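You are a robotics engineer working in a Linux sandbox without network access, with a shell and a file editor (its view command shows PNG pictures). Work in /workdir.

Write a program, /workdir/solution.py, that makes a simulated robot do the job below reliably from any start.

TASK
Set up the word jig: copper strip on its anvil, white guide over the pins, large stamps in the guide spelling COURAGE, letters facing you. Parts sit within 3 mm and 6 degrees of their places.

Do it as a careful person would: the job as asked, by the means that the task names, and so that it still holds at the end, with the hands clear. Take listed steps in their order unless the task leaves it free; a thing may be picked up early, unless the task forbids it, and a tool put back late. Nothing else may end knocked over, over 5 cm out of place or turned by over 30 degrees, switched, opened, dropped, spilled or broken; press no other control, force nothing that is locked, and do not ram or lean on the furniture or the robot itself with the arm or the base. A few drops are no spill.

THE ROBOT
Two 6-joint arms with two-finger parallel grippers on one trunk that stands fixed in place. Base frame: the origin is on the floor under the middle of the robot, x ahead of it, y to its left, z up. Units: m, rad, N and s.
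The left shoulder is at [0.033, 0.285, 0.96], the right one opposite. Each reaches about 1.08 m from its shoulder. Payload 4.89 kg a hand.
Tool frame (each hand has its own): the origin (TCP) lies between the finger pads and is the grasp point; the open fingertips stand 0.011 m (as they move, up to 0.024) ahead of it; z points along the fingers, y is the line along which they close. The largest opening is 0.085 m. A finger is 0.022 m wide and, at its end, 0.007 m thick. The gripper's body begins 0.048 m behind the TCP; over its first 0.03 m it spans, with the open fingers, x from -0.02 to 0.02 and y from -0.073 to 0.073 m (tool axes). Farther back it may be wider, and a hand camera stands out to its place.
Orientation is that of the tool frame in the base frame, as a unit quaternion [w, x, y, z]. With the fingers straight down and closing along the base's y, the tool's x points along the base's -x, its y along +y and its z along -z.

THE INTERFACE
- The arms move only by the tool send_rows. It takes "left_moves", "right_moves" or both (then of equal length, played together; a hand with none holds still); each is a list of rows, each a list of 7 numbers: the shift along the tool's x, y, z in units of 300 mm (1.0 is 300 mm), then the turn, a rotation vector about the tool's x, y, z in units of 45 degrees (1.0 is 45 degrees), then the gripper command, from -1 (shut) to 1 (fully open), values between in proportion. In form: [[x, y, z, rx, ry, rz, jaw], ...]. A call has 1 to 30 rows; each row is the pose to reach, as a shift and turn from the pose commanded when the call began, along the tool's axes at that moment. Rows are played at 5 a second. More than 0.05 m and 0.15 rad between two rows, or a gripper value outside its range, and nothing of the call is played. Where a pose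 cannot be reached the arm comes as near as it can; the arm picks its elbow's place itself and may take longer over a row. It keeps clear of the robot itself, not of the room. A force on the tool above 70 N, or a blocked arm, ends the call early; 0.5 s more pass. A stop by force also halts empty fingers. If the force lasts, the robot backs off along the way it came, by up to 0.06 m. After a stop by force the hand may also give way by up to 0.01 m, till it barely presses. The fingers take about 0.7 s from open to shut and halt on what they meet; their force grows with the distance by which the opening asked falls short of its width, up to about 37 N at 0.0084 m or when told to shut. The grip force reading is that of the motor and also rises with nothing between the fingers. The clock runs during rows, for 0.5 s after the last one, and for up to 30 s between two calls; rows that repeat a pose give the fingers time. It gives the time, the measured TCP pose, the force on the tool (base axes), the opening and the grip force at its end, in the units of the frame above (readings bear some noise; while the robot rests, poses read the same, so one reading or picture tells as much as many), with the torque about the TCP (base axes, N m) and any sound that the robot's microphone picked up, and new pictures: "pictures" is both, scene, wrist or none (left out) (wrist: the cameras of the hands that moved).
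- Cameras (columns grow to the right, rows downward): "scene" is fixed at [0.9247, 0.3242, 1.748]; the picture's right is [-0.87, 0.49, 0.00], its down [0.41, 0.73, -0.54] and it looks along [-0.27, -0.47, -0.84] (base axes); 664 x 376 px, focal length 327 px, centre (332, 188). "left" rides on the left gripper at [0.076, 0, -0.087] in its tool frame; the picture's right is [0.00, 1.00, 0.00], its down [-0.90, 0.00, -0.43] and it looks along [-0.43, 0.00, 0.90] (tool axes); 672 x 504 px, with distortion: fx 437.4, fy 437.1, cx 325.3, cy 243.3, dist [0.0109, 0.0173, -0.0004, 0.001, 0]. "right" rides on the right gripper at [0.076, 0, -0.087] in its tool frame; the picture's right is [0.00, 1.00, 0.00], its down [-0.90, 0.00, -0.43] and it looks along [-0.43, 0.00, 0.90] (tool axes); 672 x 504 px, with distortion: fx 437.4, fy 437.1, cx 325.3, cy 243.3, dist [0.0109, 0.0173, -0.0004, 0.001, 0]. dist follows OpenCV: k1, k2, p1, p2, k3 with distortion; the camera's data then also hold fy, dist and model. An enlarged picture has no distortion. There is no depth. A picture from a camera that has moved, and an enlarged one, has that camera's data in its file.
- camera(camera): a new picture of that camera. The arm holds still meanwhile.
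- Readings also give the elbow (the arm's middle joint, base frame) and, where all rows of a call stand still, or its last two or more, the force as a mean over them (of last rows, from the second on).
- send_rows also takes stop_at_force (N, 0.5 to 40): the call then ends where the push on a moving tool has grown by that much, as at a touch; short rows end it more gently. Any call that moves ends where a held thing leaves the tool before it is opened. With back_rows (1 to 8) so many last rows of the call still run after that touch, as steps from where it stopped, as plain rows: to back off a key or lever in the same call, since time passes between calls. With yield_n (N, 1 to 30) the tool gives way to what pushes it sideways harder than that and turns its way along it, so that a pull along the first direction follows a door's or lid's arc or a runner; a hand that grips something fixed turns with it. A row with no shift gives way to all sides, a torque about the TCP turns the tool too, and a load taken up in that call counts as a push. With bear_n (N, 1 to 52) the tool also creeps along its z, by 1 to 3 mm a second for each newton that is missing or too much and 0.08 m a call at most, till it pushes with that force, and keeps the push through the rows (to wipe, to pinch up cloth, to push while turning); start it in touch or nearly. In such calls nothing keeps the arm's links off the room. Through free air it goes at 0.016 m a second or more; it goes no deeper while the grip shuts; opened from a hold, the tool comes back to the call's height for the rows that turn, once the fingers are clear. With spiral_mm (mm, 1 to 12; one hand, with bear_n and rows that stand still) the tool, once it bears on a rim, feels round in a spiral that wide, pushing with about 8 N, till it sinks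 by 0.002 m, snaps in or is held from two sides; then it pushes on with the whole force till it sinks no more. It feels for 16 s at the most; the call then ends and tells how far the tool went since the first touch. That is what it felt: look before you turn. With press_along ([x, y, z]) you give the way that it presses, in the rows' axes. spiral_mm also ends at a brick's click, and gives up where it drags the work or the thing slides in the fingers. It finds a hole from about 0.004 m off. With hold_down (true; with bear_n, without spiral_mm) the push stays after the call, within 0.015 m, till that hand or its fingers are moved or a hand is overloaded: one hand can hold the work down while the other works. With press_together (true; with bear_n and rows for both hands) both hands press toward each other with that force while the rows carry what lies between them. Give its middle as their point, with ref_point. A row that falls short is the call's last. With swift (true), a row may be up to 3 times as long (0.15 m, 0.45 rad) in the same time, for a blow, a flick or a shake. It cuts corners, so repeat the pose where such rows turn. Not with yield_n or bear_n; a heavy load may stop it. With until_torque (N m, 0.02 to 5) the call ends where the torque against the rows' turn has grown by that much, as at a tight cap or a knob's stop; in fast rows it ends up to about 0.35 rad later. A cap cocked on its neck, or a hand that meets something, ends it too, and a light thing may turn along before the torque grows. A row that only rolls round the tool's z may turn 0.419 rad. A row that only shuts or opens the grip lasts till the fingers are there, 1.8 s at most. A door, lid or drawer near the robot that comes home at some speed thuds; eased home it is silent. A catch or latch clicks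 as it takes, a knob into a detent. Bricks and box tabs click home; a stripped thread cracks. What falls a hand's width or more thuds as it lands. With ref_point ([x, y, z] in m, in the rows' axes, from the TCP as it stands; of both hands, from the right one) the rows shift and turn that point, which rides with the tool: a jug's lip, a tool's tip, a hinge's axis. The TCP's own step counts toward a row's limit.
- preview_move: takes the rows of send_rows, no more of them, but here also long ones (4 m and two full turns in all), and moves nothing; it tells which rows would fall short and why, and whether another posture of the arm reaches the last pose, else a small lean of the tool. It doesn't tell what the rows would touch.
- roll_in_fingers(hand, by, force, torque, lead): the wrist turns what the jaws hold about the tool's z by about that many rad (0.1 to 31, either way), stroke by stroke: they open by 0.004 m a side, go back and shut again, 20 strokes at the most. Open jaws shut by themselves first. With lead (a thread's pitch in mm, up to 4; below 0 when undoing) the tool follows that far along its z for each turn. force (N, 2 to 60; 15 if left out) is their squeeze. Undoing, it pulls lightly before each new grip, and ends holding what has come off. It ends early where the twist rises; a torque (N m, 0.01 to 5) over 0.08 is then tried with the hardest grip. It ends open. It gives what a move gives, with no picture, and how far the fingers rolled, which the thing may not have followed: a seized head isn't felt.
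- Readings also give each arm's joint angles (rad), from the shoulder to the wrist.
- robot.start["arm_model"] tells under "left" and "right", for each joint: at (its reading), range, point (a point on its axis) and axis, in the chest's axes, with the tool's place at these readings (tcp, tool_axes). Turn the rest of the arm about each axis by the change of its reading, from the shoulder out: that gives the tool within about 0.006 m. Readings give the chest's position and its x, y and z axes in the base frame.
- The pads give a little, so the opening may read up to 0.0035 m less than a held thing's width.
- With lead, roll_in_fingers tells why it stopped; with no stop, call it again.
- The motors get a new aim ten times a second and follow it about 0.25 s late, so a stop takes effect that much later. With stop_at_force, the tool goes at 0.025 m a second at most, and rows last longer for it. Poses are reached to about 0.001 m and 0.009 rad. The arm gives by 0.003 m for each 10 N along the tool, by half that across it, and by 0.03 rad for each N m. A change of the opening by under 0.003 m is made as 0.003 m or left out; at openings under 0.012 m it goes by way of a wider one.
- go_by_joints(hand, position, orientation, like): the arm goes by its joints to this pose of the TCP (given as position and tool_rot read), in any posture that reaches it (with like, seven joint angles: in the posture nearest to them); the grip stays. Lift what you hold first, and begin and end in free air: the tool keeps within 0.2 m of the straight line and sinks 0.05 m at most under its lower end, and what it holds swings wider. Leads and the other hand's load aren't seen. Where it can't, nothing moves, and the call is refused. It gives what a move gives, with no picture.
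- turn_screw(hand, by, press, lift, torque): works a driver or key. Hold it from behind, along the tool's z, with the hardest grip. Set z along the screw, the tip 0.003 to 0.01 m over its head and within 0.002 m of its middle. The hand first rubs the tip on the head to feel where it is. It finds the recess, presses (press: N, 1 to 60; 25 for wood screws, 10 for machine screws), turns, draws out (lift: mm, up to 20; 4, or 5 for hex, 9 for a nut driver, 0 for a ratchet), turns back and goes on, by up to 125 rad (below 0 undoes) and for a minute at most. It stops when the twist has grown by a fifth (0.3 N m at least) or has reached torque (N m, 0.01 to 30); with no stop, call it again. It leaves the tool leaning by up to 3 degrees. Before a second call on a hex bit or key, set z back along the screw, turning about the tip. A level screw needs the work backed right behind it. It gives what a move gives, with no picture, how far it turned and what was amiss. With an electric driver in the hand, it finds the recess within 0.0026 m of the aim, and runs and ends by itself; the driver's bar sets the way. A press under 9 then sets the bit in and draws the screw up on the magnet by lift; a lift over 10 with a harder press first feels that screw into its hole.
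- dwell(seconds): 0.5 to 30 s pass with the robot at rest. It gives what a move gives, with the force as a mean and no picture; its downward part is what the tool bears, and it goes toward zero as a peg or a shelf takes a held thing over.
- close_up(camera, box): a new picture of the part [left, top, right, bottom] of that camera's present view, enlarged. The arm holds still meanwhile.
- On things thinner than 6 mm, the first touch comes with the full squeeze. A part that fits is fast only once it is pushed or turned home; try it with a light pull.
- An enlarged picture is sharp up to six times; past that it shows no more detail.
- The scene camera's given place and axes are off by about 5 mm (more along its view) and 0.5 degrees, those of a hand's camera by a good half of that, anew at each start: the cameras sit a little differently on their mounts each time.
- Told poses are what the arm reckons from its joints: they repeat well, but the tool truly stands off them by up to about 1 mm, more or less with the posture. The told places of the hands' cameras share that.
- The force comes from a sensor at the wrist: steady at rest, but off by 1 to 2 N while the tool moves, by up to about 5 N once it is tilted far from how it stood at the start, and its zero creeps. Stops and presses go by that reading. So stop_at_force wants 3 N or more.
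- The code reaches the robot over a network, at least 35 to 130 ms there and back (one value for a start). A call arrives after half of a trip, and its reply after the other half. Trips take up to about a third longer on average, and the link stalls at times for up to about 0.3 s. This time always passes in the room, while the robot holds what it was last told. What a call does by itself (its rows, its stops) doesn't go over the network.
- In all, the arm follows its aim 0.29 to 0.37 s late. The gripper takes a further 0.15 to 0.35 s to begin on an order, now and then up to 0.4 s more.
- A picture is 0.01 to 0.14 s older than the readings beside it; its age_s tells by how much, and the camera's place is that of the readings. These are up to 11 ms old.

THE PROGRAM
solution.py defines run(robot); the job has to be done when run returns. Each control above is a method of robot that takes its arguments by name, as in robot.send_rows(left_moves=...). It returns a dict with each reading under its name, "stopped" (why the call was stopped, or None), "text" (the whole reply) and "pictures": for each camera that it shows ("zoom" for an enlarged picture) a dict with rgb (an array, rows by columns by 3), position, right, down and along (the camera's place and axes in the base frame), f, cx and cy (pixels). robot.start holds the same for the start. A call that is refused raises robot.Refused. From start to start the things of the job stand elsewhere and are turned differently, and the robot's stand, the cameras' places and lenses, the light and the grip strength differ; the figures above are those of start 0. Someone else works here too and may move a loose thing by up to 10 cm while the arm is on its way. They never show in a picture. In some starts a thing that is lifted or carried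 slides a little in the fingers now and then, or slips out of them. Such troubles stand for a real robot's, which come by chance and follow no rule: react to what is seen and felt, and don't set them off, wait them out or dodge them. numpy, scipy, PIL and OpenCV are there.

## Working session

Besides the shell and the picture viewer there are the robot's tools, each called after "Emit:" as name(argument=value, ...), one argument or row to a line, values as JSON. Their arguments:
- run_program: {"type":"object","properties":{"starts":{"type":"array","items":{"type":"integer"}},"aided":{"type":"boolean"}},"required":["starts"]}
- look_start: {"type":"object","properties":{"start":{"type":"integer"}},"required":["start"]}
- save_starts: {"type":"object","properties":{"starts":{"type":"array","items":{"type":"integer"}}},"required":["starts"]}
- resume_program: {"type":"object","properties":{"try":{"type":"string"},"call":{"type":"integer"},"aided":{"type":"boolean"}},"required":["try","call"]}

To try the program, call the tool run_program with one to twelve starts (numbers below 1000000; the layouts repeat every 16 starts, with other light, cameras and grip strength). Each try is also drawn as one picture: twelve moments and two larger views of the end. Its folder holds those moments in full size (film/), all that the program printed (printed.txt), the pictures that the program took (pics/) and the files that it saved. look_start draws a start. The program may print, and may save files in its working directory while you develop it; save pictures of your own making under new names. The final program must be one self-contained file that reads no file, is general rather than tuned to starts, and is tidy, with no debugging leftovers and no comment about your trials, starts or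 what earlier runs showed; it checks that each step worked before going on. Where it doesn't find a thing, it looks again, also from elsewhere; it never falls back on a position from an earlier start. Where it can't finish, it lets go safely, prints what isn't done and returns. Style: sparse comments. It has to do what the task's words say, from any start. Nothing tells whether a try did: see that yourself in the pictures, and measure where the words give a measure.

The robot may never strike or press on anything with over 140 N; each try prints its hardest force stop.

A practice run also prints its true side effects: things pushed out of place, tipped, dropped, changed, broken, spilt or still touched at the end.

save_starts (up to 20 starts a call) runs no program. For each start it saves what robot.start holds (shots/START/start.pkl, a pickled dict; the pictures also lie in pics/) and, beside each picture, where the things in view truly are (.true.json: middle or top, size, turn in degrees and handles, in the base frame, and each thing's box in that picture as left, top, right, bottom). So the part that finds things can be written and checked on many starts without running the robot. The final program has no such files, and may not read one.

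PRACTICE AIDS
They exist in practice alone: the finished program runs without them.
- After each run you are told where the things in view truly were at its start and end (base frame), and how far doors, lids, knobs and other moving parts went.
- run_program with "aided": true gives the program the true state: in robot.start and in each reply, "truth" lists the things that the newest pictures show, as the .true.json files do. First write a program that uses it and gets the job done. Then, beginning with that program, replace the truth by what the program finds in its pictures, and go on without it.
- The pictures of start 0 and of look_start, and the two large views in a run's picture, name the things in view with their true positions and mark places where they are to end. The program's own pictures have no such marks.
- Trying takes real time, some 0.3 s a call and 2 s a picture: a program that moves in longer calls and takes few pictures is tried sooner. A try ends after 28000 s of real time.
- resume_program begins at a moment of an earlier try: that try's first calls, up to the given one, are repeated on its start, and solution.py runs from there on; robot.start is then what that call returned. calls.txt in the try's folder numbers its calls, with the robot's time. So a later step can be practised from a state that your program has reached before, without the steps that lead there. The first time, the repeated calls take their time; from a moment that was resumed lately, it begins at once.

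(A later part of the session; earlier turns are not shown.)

```bash
cd /workdir && wc -l src/*.py && cat dev/build.sh && cat src/a_geometry.py
```

```text
  221 src/a_geometry.py
  398 src/b_vision.py
  176 src/c_motion.py
  620 src/d_job.py
 1415 total
#!/bin/bash
# build.sh [final | inject-expression]
cd /workdir; cat src/[a-d]_*.py > solution.py
if [ "$1" != final ]; then python - "$1" "$2" <<'P'
import sys
open('solution.py','a').write(open('dev/harness.py').read().replace('__INJECT__',sys.argv[1] or 'None').replace('__LEFT__',sys.argv[2] or '-1'))
P
fi
python -m py_compile solution.py && wc -l solution.py
"""Sets up the word jig: strip on the anvil, guide over the pins, stamps spelling the word."""
import contextlib
import copy
import functools
import itertools
from collections import namedtuple

import cv2
import numpy as np
from scipy.spatial.transform import Rotation

WORD = "COURAGE"
MM = 0.001
DEG = np.pi / 180
X, Y, Z = np.eye(3)
TABLE_HEIGHT = 0.8


class Trouble(Exception):
    """A step did not work."""


# ---------------------------------------------------------------- poses, as 4 x 4 matrices

def pose(position=(0, 0, 0), rotation=np.eye(3)):
    T = np.eye(4)
    T[:3, :3], T[:3, 3] = rotation, position
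    return T


def shift(x=0.0, y=0.0, z=0.0):
    return pose((x, y, z))


def turn(vector):
    return pose(rotation=cv2.Rodrigues(np.asarray(vector, float))[0])


def inv(T):
    return pose(-T[:3, :3].T @ T[:3, 3], T[:3, :3].T)


def apply(T, points):
    return points @ T[:3, :3].T + T[:3, 3]


def twist(T):
    return np.r_[T[:3, 3], Rotation.from_matrix(T[:3, :3]).as_rotvec()]


def untwist(step):
    return shift(*step[:3]) @ turn(step[3:])


def gap(A, B):
    """Distance and angle between two poses."""
    step = twist(inv(A) @ B)
    return np.linalg.norm(step[:3]), np.linalg.norm(step[3:])


def unit(v):
    return v / np.linalg.norm(v, axis=-1, keepdims=True)


def levelled(T):
    """The pose with the axis that is nearest to upright made upright."""
    up = T[:3, np.abs(T[2, :3]).argmax()]
    return pose(T[:3, 3], turn(np.cross(up * np.sign(up[2]), Z))[:3, :3] @ T[:3, :3])


CORNERS = np.array(list(itertools.product((-1, 1), repeat=3)))
QUARTERS = [turn(Z * k * np.pi / 2) for k in range(4)]


# ---------------------------------------------------------------- shapes of the things, in mm

def rectangle(x, y, z, hx, hy):
    return np.array([(x - hx, y - hy, z), (x + hx, y - hy, z), (x + hx, y + hy, z), (x - hx, y + hy, z)], float)


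def circle(x, y, z, radius):
    return np.array([(x + radius * np.cos(a), y + radius * np.sin(a), z) for a in np.arange(0, 360, 30) * DEG])


class Shape:
    """Edges, to find a thing in a picture, and boxes, for what it hides and blocks."""

    def __init__(self, name, spacing, colour=None, rolls=(), lying=np.eye(4)):
        self.name, self.spacing = name, spacing
        self.rolls = rolls  # about its length, in degrees: first guesses at how it lies
        self.lying = lying  # the turn that lays it flat along y
        self.colour = colour  # of r, g and b: greater on the thing than around it
        self.samples = np.zeros((0, 4, 3))  # point, direction, normals of the two faces
        self.boxes = np.zeros((0, 2, 3))  # centre, half size

    @property
    def half(self):
        return self.boxes[0, 1]

    def edge(self, a, b, face, other_face=None):
        a, b = np.asarray(a, float), np.asarray(b, float)
        count = max(1, round(np.linalg.norm(b - a) / self.spacing))
        faces = [face, face if other_face is None else other_face]
        rows = [[(a + (b - a) * (i + 0.5) / count) * MM, unit(b - a), *faces] for i in range(count)]
        self.samples = np.concatenate([self.samples, rows])

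    def outline(self, ring):
        for a, b in zip(ring, np.roll(ring, -1, 0)):
            self.edge(a, b, Z)

    def loft(self, *rings):
        """A solid through rectangles that are given from the bottom up."""
        sides = [unit(np.cross(np.roll(low, -1, 0) - low, high - low)) for low, high in zip(rings, rings[1:])]
        faces = [[-Z] * 4, *sides, [Z] * 4]
        for (k, ring), i in itertools.product(enumerate(rings), range(4)):
            self.edge(ring[i], ring[(i + 1) % 4], faces[k][i], faces[k + 1][i])
            if k:
                self.edge(rings[k - 1][i], ring[i], faces[k][i], faces[k][i - 1])

    def box(self, x, y, z):
        ends = np.array([x, y, z]) * MM
        self.boxes = np.concatenate([self.boxes, [[ends.mean(1), np.ptp(ends, axis=1) / 2]]])
        return self

    def block(self, x, y, z):
        self.loft(*[rectangle(np.mean(x), np.mean(y), h, np.ptp(x) / 2, np.ptp(y) / 2) for h in z])
        return self.box(x, y, z)


GUIDE_HOLES = [54 - 18 * i for i in range(7)]
PIN_HOLES = np.array([(0, -94, 0), (0, 94, 0)]) * MM
RACK_HOLES = (-48, -16, 16, 48)
RACK_SEATS = [shift(45 * MM, (rack + hole) * MM, 42 * MM) for rack in (-208, 208) for hole in RACK_HOLES]
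STRIP_RESTS = shift(-45 * MM, -208 * MM, 17.5 * MM)
STRIP_SEAT, GUIDE_SEAT = shift(z=21 * MM), shift(z=40 * MM)
STAMP_SEATS = [shift(0, y * MM, 19.5 * MM) for y in GUIDE_HOLES]

TABLE = Shape("table", 0).box((-400, 900), (-900, 900), (-100, -4.5))
BOARD = Shape("board", 4, lambda r, g, b: b / r).block((-95, 95), (-290, 290), (-4.5, 4.5))
JIG = Shape("jig", 3, lambda r, g, b: r + g).block((-29.5, 29.5), (-108, 108), (-8, 8))
STRIP = Shape("strip", 2, lambda r, g, b: (r / g) ** 2, (0, -35, 35)).box((-6.35, 6.35), (-76, 76), (-1, 1))
GUIDE = Shape("guide", 3, lambda r, g, b: b, (0, -25, 25, -90, 90)).block((-15, 15), (-106, 106), (-12, 12))
GUIDE_MIDDLE = Shape("guide between its pin holes", 0).box((-15, 15), (-85, 85), (-12, 12))
STAMP = Shape("stamp", 1.5, None, (0, -30, 30), turn(X * np.pi / 2)).box((-5, 5), (-5, 5), (-37.5, 37.5))


def add_details():
    JIG.block((-5.25, 5.25), (-76, 76), (8, 20))
    STAMP.loft(*[rectangle(0, 0, z, half, half) for z, half in ((-37.5, 2.8), (-30.5, 4.85), (37.4, 4.85))])
    end = np.array([(np.copysign(2.35, np.cos(a)) + 4 * np.cos(a), 72 + 4 * np.sin(a), 1)
                    for a in np.linspace(0, np.pi, 14)])
    STRIP.outline(np.concatenate([end, end * (-1, -1, 1)]))
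    for y in GUIDE_HOLES:
        GUIDE.outline(rectangle(0, y, 12, 6, 6))
    for side in (-1, 1):
        rack, rest, pin = 208 * side, 54.7 * side - 208, 94 * side
        BOARD.block((31, 59), (rack - 66, rack + 66), (4.5, 27))
        for hole in RACK_HOLES:
            BOARD.outline(rectangle(45, rack + hole, 27, 6, 6))
        BOARD.block((-60, -30), (rest - 4, rest + 4), (4.5, 16.5))
        JIG.box((-10.5, 10.5), (79 * side, 82 * side), (8, 26))
        for wall in ((-10.5, -8), (8, 10.5)):
            JIG.box(wall, (61.5 * side, 82 * side), (8, 26))
        JIG.box((-8, 8), (pin - 8, pin + 8), (8, 28)).box((-4, 4), (pin - 4, pin + 4), (28, 59))
        GUIDE.outline(circle(0, pin, 12, 5))


add_details()


def fingertip(opening):
    """How far the fingertips stand ahead of the TCP."""
    return np.sqrt(0.0575 ** 2 - (opening / 2 - 0.0055) ** 2) - 0.033


@functools.cache
def hand_shape(opening):
    inner, tip = opening / 2 / MM, fingertip(opening) / MM
    heel = tip - 37.5
    hand = Shape("hand", 1.5).box((-40, 40), (-45, 45), (-250, -78))
    hand.box((40, 105), (-25, 25), (-130, -72)).box((-60, -40), (-18, 18), (-122, -82))
    hand.box((-20, 20), (-60 - 0.35 * inner, 60 + 0.35 * inner), (-92, -50))
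    for side in (-1, 1):
        face, rubber, back = side * inner, side * (inner + 1.7), side * (inner + 7)
        for y in (face, rubber, back):
            hand.edge((11, y, heel), (11, y, tip - 3), X)
        hand.edge((11, face, heel), (11, back, heel), X)
        hand.edge((10.2, face, tip - 0.8), (10.2, back, tip - 0.8), X)
        hand.edge((-8, face, tip), (8, face, tip), -side * Y)
        hand.edge((-11, face, heel), (-11, face, tip - 3), -side * Y)
        hand.edge((-11, face, heel), (11, face, heel), -side * Y)
        hand.box((-10.8, 10.8), (face, back), (heel, tip - 0.5))
        hand.box((-8, 8), (back, side * (inner + 14)), (heel, tip - 7))
        hand.box((-20, 20), (side * (inner + 3), side * (inner + 34)), (-60, heel - 4))
    return hand


class Obstacles:
    def __init__(self, bodies):
        self.centres = np.concatenate([apply(body.T, body.shape.boxes[:, 0]) for body in bodies])
        self.halves = np.concatenate([body.shape.boxes[:, 1] for body in bodies])
        self.axes = np.array([body.T[:3, :3].T for body in bodies for _ in body.shape.boxes])

    def gaps(self, shape, T):
        """The gap between each box of the shape and each obstacle, by separating axes."""
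        own = np.broadcast_to(T[:3, :3].T, self.axes.shape)
        crossed = unit(np.cross(own[:, :, None], self.axes[:, None]).reshape(-1, 9, 3) + 1e-9)
        tests = np.concatenate([own, self.axes, crossed], 1)
        theirs = np.abs(tests @ self.axes.transpose(0, 2, 1)) @ self.halves[..., None]
        ours = np.abs(tests @ T[:3, :3]) @ shape.boxes[:, 1].T
        apart = np.abs(tests @ (apply(T, shape.boxes[:, 0]).T - self.centres[..., None]))
        return (apart - theirs - ours).max(1)

    def overlap(self, shape, T):
        """How deep a part in this pose would lie in other things."""
        return -self.gaps(GUIDE_MIDDLE if shape is GUIDE else shape, T).min()

    def crowding(self, opening, T):
        """A cost for a hand that is close to things, infinite if it meets them."""
        gaps = self.gaps(hand_shape(opening), T)
        return np.inf if gaps.min() < 0.2 * MM else 0.6 * np.square(np.maximum(1 - gaps / (5 * MM), 0)).sum()
```

```bash
cd /workdir && cat src/b_vision.py
```

```text
# ---------------------------------------------------------------- seeing

EDGE_FLOOR = 0.012 ** 2
LEGIBLE = 0.78


def edge_field(rgb):
    """Relative contrast per pixel: two channels for twice its direction, one for its energy."""
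    smooth = cv2.GaussianBlur(rgb, (0, 0), 0.9)
    scale = 1 / (8 * (cv2.GaussianBlur(rgb.mean(2), (0, 0), 4) + 40)[..., None])
    gx, gy = cv2.Sobel(smooth, -1, 1, 0) * scale, cv2.Sobel(smooth, -1, 0, 1) * scale
    a, b = (gx * gx - gy * gy).mean(2), (2 * gx * gy).mean(2)
    return np.dstack([a, b, np.hypot(a, b)])


class Frame:
    def __init__(self, T=np.eye(4)):
        self.T = T.copy()


class Body(Frame):
    """A thing whose pose is in the base frame or, while it is in a hand, in that hand's tool frame."""

    def __init__(self, shape, T=np.eye(4), in_hand=False):
        super().__init__(T)
        self.shape, self.in_hand, self.letter = shape, in_hand, None


class View(Frame):
    """A picture. T is the tool's true pose and mount.T the camera's true place on the tool."""

    def __init__(self, picture, T, mount, hand=None):
        super().__init__(T)
        self.told, self.mount, self.hand = T, mount, hand
        self.f, self.centre = picture["f"], np.array([picture["cx"], picture["cy"]])
        self.rgb = np.asarray(picture["rgb"], np.float32)
        self.size = np.array(self.rgb.shape[1::-1])
        self.edges = np.dstack([edge_field(self.rgb), np.ones(self.rgb.shape[:2], np.float32)])
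        self.edge_floor = max(EDGE_FLOOR, 6 * np.median(self.edges[..., 2]))

    def from_body(self, body):
        return inv(self.mount.T) @ (body.T if body.in_hand else inv(self.T) @ body.T)

    def project(self, points):
        return self.f * points[..., :2] / np.maximum(points[..., 2:], 1e-3) + self.centre

    def sample(self, image, pixels):
        pixels = np.asarray(pixels, np.float32)
        return cv2.remap(image, pixels.reshape(len(pixels), -1, 2), None, cv2.INTER_LINEAR)

    def without(self, bodies):
        """A copy in which the edges that these bodies account for don't count."""
        counts = np.ones(self.rgb.shape[:2], np.float32)
        for body in bodies:
            samples = self.visible_edges(body, bodies)
            if len(samples):
                along = samples[:, 1] * 0.7 * body.shape.spacing * MM
                ends = apply(self.from_body(body), np.stack([samples[:, 0] - along, samples[:, 0] + along], 1))
                thickness = int(2.6 * MM * self.f / np.median(ends[..., 2])) + 1
                cv2.polylines(counts, np.int32(np.rint(self.project(ends))), False, 0, thickness)
        other = copy.copy(self)
        other.edges = np.dstack([self.edges[..., :3], counts])
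        return other

    def shows(self, points, blockers):
        """Which points, given in the camera's frame, are in the picture with nothing in front."""
        pixels = self.project(points)
        seen = (points[:, 2] > 0.02) & (pixels > 3).all(1) & (pixels < self.size - 4).all(1)
        for body in blockers:
            T = inv(self.from_body(body))
            rays = (points @ T[:3, :3].T)[:, None] + 1e-12
            middle = (body.shape.boxes[:, 0] - T[:3, 3]) / rays
            reach = (body.shape.boxes[:, 1] - 0.4 * MM) / np.abs(rays)
            enter, leave = (middle - reach).max(2), (middle + reach).min(2)
            seen &= ~((0 < enter) & (enter < leave) & (enter < 1)).any(1)
        return seen

    def shows_roughly(self, grid, others, step):
        """The same for a grid of points, tried at every step-th one."""
        sizes = grid.shape[:-1]
        coarse = grid[np.ix_(*(np.minimum(np.arange(0, n, step) + step // 2, n - 1) for n in sizes))]
        seen = self.shows(coarse.reshape(-1, 3), {self.hand, *others} - {None}).reshape(coarse.shape[:-1])
        return seen[np.ix_(*(np.arange(n) // step for n in sizes))]

    def visible_edges(self, body, others):
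        T = self.from_body(body)
        samples = np.concatenate([body.shape.samples, LETTER_EDGES[body.letter]]) if body.letter else body.shape.samples
        eye = unit(inv(T)[:3, 3] - samples[:, 0])
        samples = samples[(samples[:, 2:] * eye[:, None]).sum(2).max(1) > 0.05]
        blockers = {body, *others, self.hand} - {None, body if len(body.shape.boxes) == 1 else None}
        return samples[self.shows(apply(T, samples[:, 0]), blockers)]

    def match_edges(self, T, samples, spread):
        """Per sample: the plane through the eye and its edge, the way to the picture's edge, and its weight."""
        points = apply(T, samples[:, 0])
        planes = unit(np.cross(points, samples[:, 1] @ T[:3, :3].T) + 1e-12)
        normals = unit(planes[:, :2])
        metres = points[:, 2] / self.f * np.linalg.norm(planes[:, :2], axis=1)
        width = np.maximum(spread / metres, 0.8)
        reach = int(min(2.5 * np.median(width) + 2, 45))
        steps = np.arange(-reach, reach + 1)
        field = self.sample(self.edges, self.project(points)[:, None] + steps[:, None] * normals[:, None])
        nx, ny = normals.T[..., None]
        energy = np.maximum((field[..., 0] * (nx * nx - ny * ny) + field[..., 1] * 2 * nx * ny
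                             - 0.7 * field[..., 2]) / 0.3, 0)
        slope = np.sqrt(energy)
        before, here, after = slope[:, :-2], slope[:, 1:-1], slope[:, 2:]
        peak = (here > before) & (here >= after)
        offset = steps[1:-1] + peak * (after - before) / (2 * np.maximum(2 * here - before - after, 1e-9))
        strength = peak * field[:, 1:-1, 3] * here ** 2 / (here ** 2 + self.edge_floor)
        odds = strength * np.exp(-0.5 * (offset / width[:, None]) ** 2)
        total = odds.sum(1) + 1e-9
        return planes, (odds * offset).sum(1) / total * metres, total / (total + 0.2), odds.max(1)


def looseness(mm, degrees):
    return np.r_[np.broadcast_to(mm, 3) * MM, np.broadcast_to(degrees, 3) * DEG] + 1e-7


def fit(views, bodies, free, others=(), spread=2 * MM, priors=None):
    """Moves the free frames ({frame: looseness}) till the bodies' edges lie on those of the pictures."""
    priors = {**{frame: frame.T for frame in free}, **(priors or {})}
    column = {frame: slice(6 * i, 6 * i + 6) for i, frame in enumerate(free)}
    stiffness = np.concatenate(list(free.values())) ** -2.0
    for width in np.geomspace(spread, 0.35 * MM, 3):
        pairs = [(view, body, view.visible_edges(body, [*bodies, *others]))
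                 for view in views for body in bodies]
        pairs += [(view, view.hand, view.visible_edges(view.hand, [*bodies, *others]))
                  for view in views if view.mount in free]
        for _ in range(4):
            H = np.diag(stiffness)
            g = stiffness * np.concatenate([twist(inv(frame.T) @ priors[frame]) for frame in free])
            for view, body, samples in pairs:
                if not len(samples):
                    continue
                T = view.from_body(body)
                planes, error, weight, _ = view.match_edges(T, samples, width)
                points = apply(T, samples[:, 0])
                chain = [(body, inv(T), 1), (view.mount, np.eye(4), -1)]
                chain += [] if body.in_hand else [(view, view.mount.T, -1)]
                J = np.zeros((len(samples), len(g)))
                for frame, into, sign in chain:
                    if frame in free:
                        normal = planes @ into[:3, :3].T
                        J[:, column[frame]] = sign * np.c_[normal, np.cross(apply(into, points), normal)]
                weight = weight / (0.8 * MM) ** 2
                H += J.T @ (J * weight[:, None])
                g += J.T @ (error * weight)
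            step = np.linalg.solve(H, g)
            for frame in free:
                frame.T = frame.T @ untwist(1.3 * step[column[frame]])


def support(views, body, others=(), spread=0.5 * MM):
    """The share of the body's visible edges that the pictures bear out."""
    found = [np.zeros(10)]
    for view in views:
        samples = view.visible_edges(body, others)
        if len(samples):
            found.append(view.match_edges(view.from_body(body), samples, spread)[3])
    return np.concatenate(found).mean()


def has_its_colour(views, body, others):
    """Whether the strip is redder than what lies beside it; the other parts are told by their edges."""
    if body.shape is not STRIP:
        return True
    grid = np.array([(x, y, 1) for x in (-0.5, 0.5, -1.7, 1.7) for y in np.linspace(-0.9, 0.9, 30)]) * body.shape.half
    on, beside = [[0]], [[0]]
    for view in views:
        points = apply(view.from_body(body), grid)
        seen = view.shows(points, {view.hand, *others} - {None})
        colour = body.shape.colour(*view.sample(view.rgb, view.project(points))[:, 0].T + 10)
        on.append(colour[:60][seen[:60]])
        beside.append(colour[60:][seen[60:]])
    return np.median(np.concatenate(on)) > 1.3 * np.median(np.concatenate(beside))


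def search_flat(views, shape, rest, height, middle, span, cell, others=(), odds=lambda points: 1):
    """Likely poses of a thing that lies like `rest` with its top at `height`, best first."""
    half = np.abs(rest[:3, :3]) @ shape.half
    xs, ys = (np.arange(-s - half.max(), s + half.max(), cell) + m for m, s in zip(middle, span))
    grid = np.dstack([*np.meshgrid(xs, ys), np.full((len(ys), len(xs)), height)])
    maps = np.zeros((len(ys), len(xs), 4), np.float32)
    for view in views:
        points = apply(inv(view.T @ view.mount.T), grid)
        seen = view.shows_roughly(points, others, 4)
        rgb = view.sample(view.rgb, view.project(points))
        edges = edge_field(rgb)
        edges = edges[..., :2] / (edges[..., 2:] + 4 * EDGE_FLOOR)
        maps += np.dstack([edges, shape.colour(*np.moveaxis(rgb + 10, 2, 0)), seen]) * seen[..., None]
    seen = np.minimum(maps[..., 3], 1)
    a, b, colour = (cv2.GaussianBlur(maps[..., i] / np.maximum(maps[..., 3], 1), (0, 0), 0.8) for i in range(3))

    reach = int(np.hypot(*half[:2]) / cell) + 8
    plane = np.dstack(np.meshgrid(*[np.arange(-reach, reach + 1) * cell] * 2))
    top = shape.samples @ rest[:3, :3].T
    top = top[(top[:, 2:, 2].max(1) > 0.9) & (np.abs(top[:, 0, 2] - half[2]) < 3 * MM)]
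    best, best_yaw = np.zeros(seen.shape), np.zeros(seen.shape)
    for yaw in np.arange(-90, 90, 3) * DEG:
        spin = turn(Z * yaw)[:2, :2]
        outside = (np.abs(plane @ spin) - half[:2]).max(2)
        means = []
        for area in (outside < 0, (outside > cell) & (outside < 6 * cell)):
            kernel = np.float32(area / area.sum())
            means.append(correlate(colour, kernel) / np.maximum(correlate(seen, kernel), 0.01))
        contrast = np.clip((means[0] - means[1]) / (means[0] + means[1] + 1e-6) / 0.3, -1, 1)
        columns, rows = np.round(top[:, 0, :2] @ spin.T / cell).astype(int).T + reach
        angle = 2 * (np.arctan2(top[:, 1, 1], top[:, 1, 0]) + yaw)
        lines = 0
        for field, part in ((a, np.cos(angle)), (b, np.sin(angle))):
            kernel = np.zeros(outside.shape, np.float32)
            np.add.at(kernel, (rows, columns), -part / len(top))
            lines = lines + correlate(field, kernel)
        score = np.maximum(lines, 0) * (0.5 + contrast)
        best, best_yaw = np.maximum(best, score), np.where(score > best, yaw, best_yaw)
    return [(score, shift(*grid[i] - Z * half[2]) @ turn(Z * best_yaw[i]) @ rest)
            for score, i in peaks(best * odds(grid), grid, half.max() / 2, 3)]


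def search_tilted(views, shape, floor, middle, span, others, odds):
    """Likely poses of a long thing that may point any way, best first."""
    length, width = 2 * np.sort(shape.half)[:0:-1]
    cell = width / 3
    axes = [np.arange(m - s, m + s, cell) for m, s in zip(middle, span)] + [np.arange(floor, floor + 0.15, cell)]
    grid = np.stack(np.meshgrid(*axes, indexing="ij"), -1)
    sums = np.zeros((*grid.shape[:3], 3), np.float32)
    for view in views:
        eye = view.T @ view.mount.T
        ridges = ridge_map(view, width * view.f * -eye[2, 2] / (eye[2, 3] - floor - 0.015))
        points = apply(inv(eye), grid)
        ridges = view.sample(ridges, view.project(points)).reshape(grid.shape[:3])
        sums += ridges[..., None] ** (0, 1, 2) * view.shows_roughly(points, others, 2)[..., None]
    count, total, squares = np.moveaxis(sums, 3, 0)
    volume = np.sqrt(np.maximum(total ** 2 - squares, 0) / (count * (count - 1) + 1))  # pairs of views must agree
    room = grid[..., 2] - floor
    for body in others:
        local = apply(inv(body.T), grid)
        for centre, half in body.shape.boxes:
            room = np.minimum(room, (np.abs(local - centre) - half).max(3))
    volume[room < shape.half.min() - 3 * MM] = 0

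    probes = np.r_[np.linspace(-0.42, 0.42, 9), -0.68, 0.68] * length / cell
    reach = int(probes.max()) + 1
    padded, resting = np.pad(volume, reach), np.pad(room < width / 2 + 1.5 * cell, reach)
    aims = [turn(Z * yaw * DEG) @ turn(X * pitch * DEG) for pitch in (0, 10, 20, 32, 45, 58, 72, 89)
            for yaw in np.arange(0, 360 if pitch else 180, 8 / np.cos(pitch * DEG))]
    best, best_aim = np.zeros_like(volume), np.zeros(volume.shape, int)
    for index, aim in enumerate(aims):
        starts = np.round(probes[:, None] * aim[:3, 1]).astype(int) + reach
        *along, before, after = [tuple(slice(a, a + n) for a, n in zip(start, volume.shape)) for start in starts]
        score = sum(padded[at] for at in along) / len(along) - 0.2 * (padded[before] + padded[after])
        score *= resting[along[0]] | resting[along[4]]
        best_aim[score > best] = index
        best = np.maximum(best, score)
    return [(score, shift(*grid[i]) @ aims[best_aim[i]] @ shape.lying)
            for score, i in peaks(best * odds(grid), grid, length / 4, 10)]


def ridge_map(view, width):
    """How much each pixel looks like the middle between two sharp edges that many pixels apart."""
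    a, b, energy, counts = np.moveaxis(view.edges, 2, 0)
    heading, slope = np.arctan2(b, a) / 2, np.sqrt(energy)
    pixels, normals = np.dstack(np.meshgrid(*map(np.arange, view.size))), np.dstack([np.cos(heading), np.sin(heading)])
    beside = {step: view.sample(slope, pixels + step * normals) for step in (-3, -1, 1, 3)}
    sharpness = np.maximum(slope - (beside[-3] + beside[3]) / 2, 0) ** 2
    lines = (slope >= beside[-1]) * (slope > beside[1]) * counts * sharpness / (sharpness + view.edge_floor)
    plane = np.dstack(np.meshgrid(*[np.arange(-int(1.4 * width), int(1.4 * width) + 1)] * 2)) / width
    ridges = np.zeros_like(lines)
    for angle in np.arange(0, 180, 15) * DEG:
        across, along = np.moveaxis(plane @ turn(Z * angle)[:2, :2], 2, 0)
        parallel = np.float32(lines * np.clip((np.cos(2 * (heading - angle)) - 0.7) / 0.2, 0, 1))
        for apart in (0.55, 0.8):
            flanks = [correlate(parallel, np.float32((np.abs(across - offset) < 0.25) & (np.abs(along) < 0.8)))
                      for offset in (-apart, apart)]
            ridges = np.maximum(ridges, np.clip(np.minimum(*flanks) / (1.6 * width), 0, 1))
    return ridges


def correlate(image, kernel):
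    return cv2.filter2D(image, -1, kernel, borderType=cv2.BORDER_CONSTANT)


def peaks(scores, grid, apart, count):
    for _ in range(count):
        i = np.unravel_index(scores.argmax(), scores.shape)
        yield scores[i], i
        scores = np.where(np.linalg.norm(grid - grid[i], axis=-1) < apart, 0, scores)


def best_fit(views, body, guesses, loose, others, spread=3 * MM, prior=None):
    """Fits the body from several first guesses, leaves it at the best fit and tells its support."""
    results = []
    for guess in guesses:
        body.T = guess
        fit(views, [body], {body: loose}, others, spread, None if prior is None else {body: prior})
        doubt = 0 if prior is None else 0.015 * np.linalg.norm(twist(inv(prior) @ body.T) / loose)
        results.append((support(views, body, others) - doubt, body.T))
    score, body.T = max(results, key=lambda result: result[0])
    return score


def locate(views, body, others, loose):
    """Fits a long thing whose roll, ends and place along its length are all uncertain."""
    axis = np.eye(3)[body.shape.half.argmax()]
    best_fit(views, body, [body.T @ turn(axis * roll * DEG) for roll in body.shape.rolls], loose, others)
    ends = [np.eye(4), turn(X * np.pi)] if body.shape is STAMP else [np.eye(4)]
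    slid = [body.T @ shift(*axis * along * MM) @ end for along in np.arange(-38, 39, 2) for end in ends]
    obstacles = Obstacles(others)
    slid.sort(key=lambda T: (obstacles.overlap(body.shape, T) > 5 * MM)
              - support(views, Body(body.shape, T), others, 1.2 * MM))
    return best_fit(views, body, slid[:3], loose, others, 2 * MM)


TYPEFACE = """
.....+++++..... ............... ..++.......++.. ..++++++++..... ......+++...... ............... ..+++++++++++..
...+########... ....+#####+.... .+##+.....+##+. .##########+... .....+####..... ....++####+.... .+###########..
..+##########.. ...#########... .+##+.....+##+. .###########+.. .....#####..... ...#########... .+##########+..
..###+...+###+. ..####+.+####.. .+##+.....+##+. .###+....+###.. .....#####+.... ..+###+++####.. .+###..........
.+###......##+. .+###.....###+. .+##+.....+##+. .###+.....###.. ....+##+###.... ..###.....+##.. .+###..........
.###+.......... .+##......+##+. .+##+.....+##+. .###+.....###.. ....###.+##.... .+##+.......... .+###..........
.###........... .###.......###. .+##+.....+##+. .+##+....+###.. ...+##+.+##+... .+##........... .+##########+..
.###........... .###.......###. .+##+.....+##+. .###########... ...+##...###... .###....#####+. .+##########+..
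.###........... .###.......###. .+##+.....+##+. .+#########.... ...###+++###... .+##....######. .+###+++++++...
.###+.......... .+##+.....+##+. .+##+.....+##+. .+##+..+###.... ..+#########+.. .+##+.....+##+. .+###..........
.+###......##+. .+###.....###+. .+###.....###+. .+##+...+##+... ..###########.. ..###......###. .+###..........
..###+....###+. ..####+.+###+.. ..###+...+###.. .+##+....###+.. ..###.....###.. ..+###++++###+. .+###..........
..+##########.. ...#########... ..+#########+.. .+##+....+###.. .+##+.....+##+. ...#########+.. .+###########+.
...+########... ....+#####+.... ...+#######+... .+##+.....###+. .###.......###. ....+#####+.... .+###########+.
.....+++++..... ............... .....++++...... ..++.......++.. ..+........+++. ............... ..+++++++++++..
""".split()


def glyph(letter):
    rows = TYPEFACE[WORD.index(letter)::len(WORD)]
    cells = np.pad(np.float32([[".+#".index(cell) for cell in row] for row in rows]), 1)
    return cv2.GaussianBlur(cv2.resize(cells, None, fx=2, fy=2), (0, 0), 0.8)


def letter_edges(letter):
    """The outline of a letter on a stamp's head, and the ends of the pale label on its front."""
    shape = Shape(letter, 1.5)
    for z in (20, 32):
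        shape.edge((-5, -4.3, z), (-5, 4.3, z), -X)
    drawn = np.uint8(cv2.resize(glyph(letter), None, fx=5, fy=5) > 1)
    for contour in cv2.findContours(drawn, cv2.RETR_LIST, cv2.CHAIN_APPROX_NONE)[0]:
        columns, rows = ((len(drawn) - 1) / 2 - contour[::26, 0].T) / 20
        shape.outline(np.c_[rows, columns, np.full(len(rows), 37.5)])
    return shape.samples


GLYPHS = {(letter, k): np.rot90(glyph(letter), k).copy()
          for letter in WORD for k in range(2 if letter == "O" else 4)}
LETTER_EDGES = {letter: letter_edges(letter) for letter in WORD}


def patch(view, body, others, middle, right, down, count):
    """Brightness of a square on a body's face and its size in pixels, or None if it isn't in plain view."""
    steps = (np.arange(count) - (count - 1) / 2) * 0.25 * MM
    T = view.from_body(body)
    points = apply(T, middle * MM + steps[None, :, None] * right + steps[:, None, None] * down)
    facing = unit(points.mean((0, 1))) @ T[:3, :3] @ np.cross(right, down)
    inner = points[count // 5:-count // 5:3, count // 5:-count // 5:3].reshape(-1, 3)
    if facing < 0.25 or view.shows(inner, {view.hand, *others} - {None, body}).mean() < 0.8:
        return None
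    return view.sample(view.rgb, view.project(points)).mean(2), facing * np.ptp(steps) * view.f / T[2, 3]


def read_stamp(views, stamp, others):
    """Names the stamp and turns its frame to its letter; False if its head shows none of the word's."""
    tops = [patch(view, stamp, others, 37.5 * Z, -Y, -X, 44) for view in views]
    tops = [(image, pixels) for image, pixels in filter(None, tops) if pixels > 14]
    if not tops:
        return False
    images, pixels = zip(*tops)
    match = {key: np.average([cv2.matchTemplate(image, drawn, cv2.TM_CCOEFF_NORMED).max() for image in images],
                             weights=np.square(pixels))
             for key, drawn in GLYPHS.items()}
    letter, k = max(match, key=match.get)
    if match[letter, k] < LEGIBLE:
        return False
    if letter == "O":
        k = max(range(4), key=lambda j: label_votes(views, stamp, others, j) + (j == 0) + match["O", j % 2])
    stamp.letter, stamp.T = letter, stamp.T @ QUARTERS[k]
    return True


def label_votes(views, stamp, others, k):
    """Evidence for the pale label, which marks the letter's front, on the stamp's k-th side."""
    out, across = -QUARTERS[k][:3, 0], -QUARTERS[k][:3, 1]
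    votes = 0
    for view in views:
        label, shaft = (patch(view, stamp, others, 5 * out + z * Z, across, -Z, 28) for z in (26, 12))
        if label and shaft:
            votes += label[1] * (1 if np.percentile(label[0], 70) > 1.8 * np.percentile(shaft[0], 70) else -1)
    return votes
```

```bash
cd /workdir && cat src/c_motion.py
```

```text
# ---------------------------------------------------------------- moving

WIDE_OPEN = 0.085
DOWN = turn(Y * np.pi)
AXIS_TURNS = [pose(rotation=R) for R in Rotation.create_group("O").as_matrix()]
PAD = np.array([(x, 0, -z) for x in range(-10, 11, 2) for z in np.arange(0.5, 30)]) * MM

EYE = np.array([76, 0, -87]) * MM

# In the part's frame: the tool's pose before (T) and after (holding) the squeeze, and its way in (approach).
Grip = namedtuple("Grip", "cost T holding width opening approach touch")


def grips(part):
    """Ways to take a part as it lies, the soundest first."""
    upright = np.argsort([-(part.T @ N)[2, 2] for N in AXIS_TURNS])[:4]
    return sorted((grip for i in upright for grip in grips_from(part.shape, i)), key=lambda grip: grip.cost)


@functools.cache
def grips_from(shape, side):
    """Grips from above once the shape is turned by AXIS_TURNS[side], with the part's length in the camera's view."""
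    N, found = AXIS_TURNS[side], []
    half = np.abs(N[:3, :3].T) @ shape.half
    width, height = round(2 * half[0], 4), round(2 * half[2], 4)
    depths = [depth for depth in np.array([2, 4.5, 7, 9, 13, 18]) * MM
              if min(7 * MM, height) <= depth + 1e-6 and depth <= height + 5.5 * MM and width < WIDE_OPEN - 9 * MM]
    leans = np.array([0, 10, -10, 20, -20, 30, -30, 38, -38, 45, -45, 55, -55]) * DEG
    offsets = (np.arange(-6, 7) if shape is STRIP else np.arange(-4, 5)) * (0.15 * half[1] + 1.5 * MM)
    rolls = (0, 15, -15) if width == height else (0,)  # a square bar rolls flat against the pads
    for lean, depth, offset in itertools.product(leans, depths, offsets):
        tip = shift(0, offset, half[2] - depth + 11 * MM * abs(np.sin(lean))) @ turn(-X * lean) @ QUARTERS[3] @ DOWN
        pad = apply(tip, PAD)[:, 1:]
        contact = pad[(np.abs(pad) < half[1:]).all(1)]
        holding = N @ tip @ shift(z=-fingertip(width))
        touch = depth == height  # a sheet on a bare top is caught only by the pads' corners, set down beside it
        sound = len(contact) and abs(lean) > 25 * DEG if touch else len(contact) >= 15
        if not sound or abs(unit(apply(holding, EYE))[shape.half.argmax()]) > 0.92:
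            continue
        cost = 50 / max(len(contact), 10) + 5 * MM / depth + (contact[:, 0].mean() / 0.025) ** 2
        for roll, (room, extra) in itertools.product(rolls, ((18 * MM, 0), (9 * MM, 0.6), (5 * MM, 3))):
            before = turn(N[:3, 1] * roll * DEG) @ shift(*N[:3, 2] * (1.5 * bool(roll) + 2.5 * touch) * MM)
            found.append(Grip(cost + extra + 2 * bool(roll), before @ holding, holding, width,
                              min(width + room, WIDE_OPEN), (before @ N)[:3, 2] * (depth + 12 * MM), touch))
    return found


def camera_pose(picture):
    axes = np.transpose([picture[name] for name in ("right", "down", "along")])
    return pose(picture["position"], Rotation.from_matrix(axes).as_matrix())


class Arm:
    def __init__(self, robot, side):
        self.robot, self.side, self.sign = robot, side, 1 if side == "left" else -1
        self.held, self.asked, self.error = None, WIDE_OPEN, np.eye(4)
        self.parking = shift(0.45, 0.5 * self.sign, 1.1) @ DOWN
        self.note(robot.start)
        self.told_mount = inv(self.told) @ camera_pose(robot.start["pictures"][side])
        self.mount = Frame(self.told_mount)

        model = robot.start["arm_model"][side]
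        chest = pose(robot.start["chest position"], np.transpose(robot.start["chest axes"]))
        self.home, self.limits, points, axes = (np.delete(model[key], 2, 0) for key in ("at", "range", "point", "axis"))
        self.points, self.axes = apply(chest, points), unit(axes @ chest[:3, :3].T)
        self.home_tool = chest @ pose(model["tcp"], np.transpose(model["tool_axes"]))

    @property
    def T(self):
        return self.told @ self.error

    def note(self, reply):
        w, *xyz = reply[self.side + "_tool_rot"]
        self.told = pose(reply[self.side + "_position"], Rotation.from_quat([*xyz, w]).as_matrix())
        self.opening = round(reply[self.side + "_gripper_width"], 4)

    def forward(self, angles):
        T, points, axes = np.eye(4), [], []
        for point, axis, angle in zip(self.points, self.axes, angles - self.home):
            points.append(apply(T, point))
            axes.append(T[:3, :3] @ axis)
            T = T @ shift(*point) @ turn(axis * angle) @ shift(*-point)
        T = T @ self.home_tool
        return T, np.c_[np.cross(axes, T[:3, 3] - points), axes].T

    def angles_for(self, target):
        """Joint angles for a tool pose, or None if the arm can't take it with ease."""
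        angles = self.home.copy()
        for _ in range(40):
            T, J = self.forward(angles)
            miss = np.r_[target[:3, 3] - T[:3, 3], twist(target @ inv(T))[3:]]
            if np.abs(miss).max() < 1e-3:
                angles[5] = (angles[5] + np.pi) % (2 * np.pi) - np.pi
                inside = (angles > self.limits[:, 0] + 0.12) & (angles < self.limits[:, 1] - 0.12)
                return angles if inside.all() and angles[2] > 0.3 and np.sin(angles[4]) > 0.4 else None
            step = np.linalg.solve(J.T @ J + 1e-5 * np.eye(6), J.T @ miss)
            angles += step * min(1, 0.4 / np.abs(step).max())
            angles[2] = max(angles[2], 0.05)
        return None

    def strain(self, T):
        """A cost for working at this pose and a little above it, infinite if the arm can't."""
        tilt = np.arccos(np.clip(-T[2, 2], -1, 1))
        angles = self.angles_for(shift(z=0.05) @ T) if tilt < 62 * DEG else None
        if angles is None:
            return np.inf
        return 0.6 * tilt ** 2 + 2 * max(0.8 - angles[2], 0) + 0.03 * angles[5] ** 2 + max(-self.sign * T[1, 3], 0)

    def line(self, A, B, step):
        """Poses from A to B; a big turn goes the way that the wrist's range allows."""
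        turning = twist(inv(A) @ B)
        if np.linalg.norm(turning[3:]) > 0.1:
            a, b = self.angles_for(A), self.angles_for(B)
            if a is not None and b is not None and abs(a[5] - b[5]) > 2:
                middle = pose((A[:3, 3] + B[:3, 3]) / 2, self.forward((a + b) / 2)[0][:3, :3])
                return self.line(A, middle, step) + self.line(middle, B, step)
        count = int(max(np.linalg.norm(turning[:3]) / step, np.linalg.norm(turning[3:]) / min(5 * step, 0.12))) + 1
        return [A @ untwist(turning * (i + 1) / count) for i in range(count)]

    def play(self, poses, **options):
        """Plays the poses for as long as the arm keeps up; False if something stopped it."""
        for first in range(0, len(poses), 20):
            steps = [twist(inv(self.T) @ T) for T in poses[first:first + 20]]
            rows = [[*map(float, step / np.repeat([0.3, np.pi / 4], 3)), 2 * self.asked / WIDE_OPEN - 1]
                    for step in steps]
            reply = self.robot.send_rows(**{self.side + "_moves": rows}, **options)
            self.note(reply)
            if self.held and self.opening < 5 * MM:
                lost, self.held = self.held, None
                raise Trouble(f"the {lost.shape.name} slipped out of the fingers")
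            if reply["stopped"] or not self.is_at(poses[first + len(rows) - 1], 8 * MM):
                return not reply["stopped"]
        return True

    def is_at(self, target, distance=0.5 * MM):
        away, angle = gap(self.T, target)
        return away < distance and angle < 10 * distance

    def move(self, target, step=0.035):
        for tolerance in (0.5 * MM, 3 * MM, 5 * MM, 5 * MM):
            if self.is_at(target, tolerance):
                return
            if not self.play(self.line(self.T, target, step) + [target]):
                break
        raise Trouble(f"the {self.side} arm didn't get where it was sent")

    def feel(self, target, force):
        """Goes slowly toward the target; False if something pushed back before it got there."""
        return self.is_at(target) or self.play(self.line(self.T, target, 4 * MM) + [target], stop_at_force=force)

    def set_opening(self, opening):
        self.asked = opening
        self.play([self.T] * 4)

    def squeeze(self, bearing_down):
        options = {"bear_n": 7} if bearing_down else {}
        if options:
            self.play([self.T] * 3, **options)
        self.asked = 0
        self.play([self.T] * 4, **options)

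    def view(self, box=(0, 0, 672, 504)):
        picture = self.robot.close_up(camera=self.side, box=[float(edge) for edge in box])["pictures"]["zoom"]
        hand = Body(hand_shape(self.opening), in_hand=True)
        return View(picture, camera_pose(picture) @ inv(self.told_mount), self.mount, hand)

    def calibrate(self, views):
        """Finds the camera's true place on the hand from where it shows the fingers."""
        results = []
        for corner in CORNERS:
            self.mount.T = self.told_mount @ shift(*corner * 5 * MM)
            fit(views, [], {self.mount: looseness(6, 0.3)}, spread=3 * MM, priors={self.mount: self.told_mount})
            results.append((sum(support([view], view.hand) for view in views), self.mount.T))
        self.mount.T = max(results, key=lambda result: result[0])[1]
```

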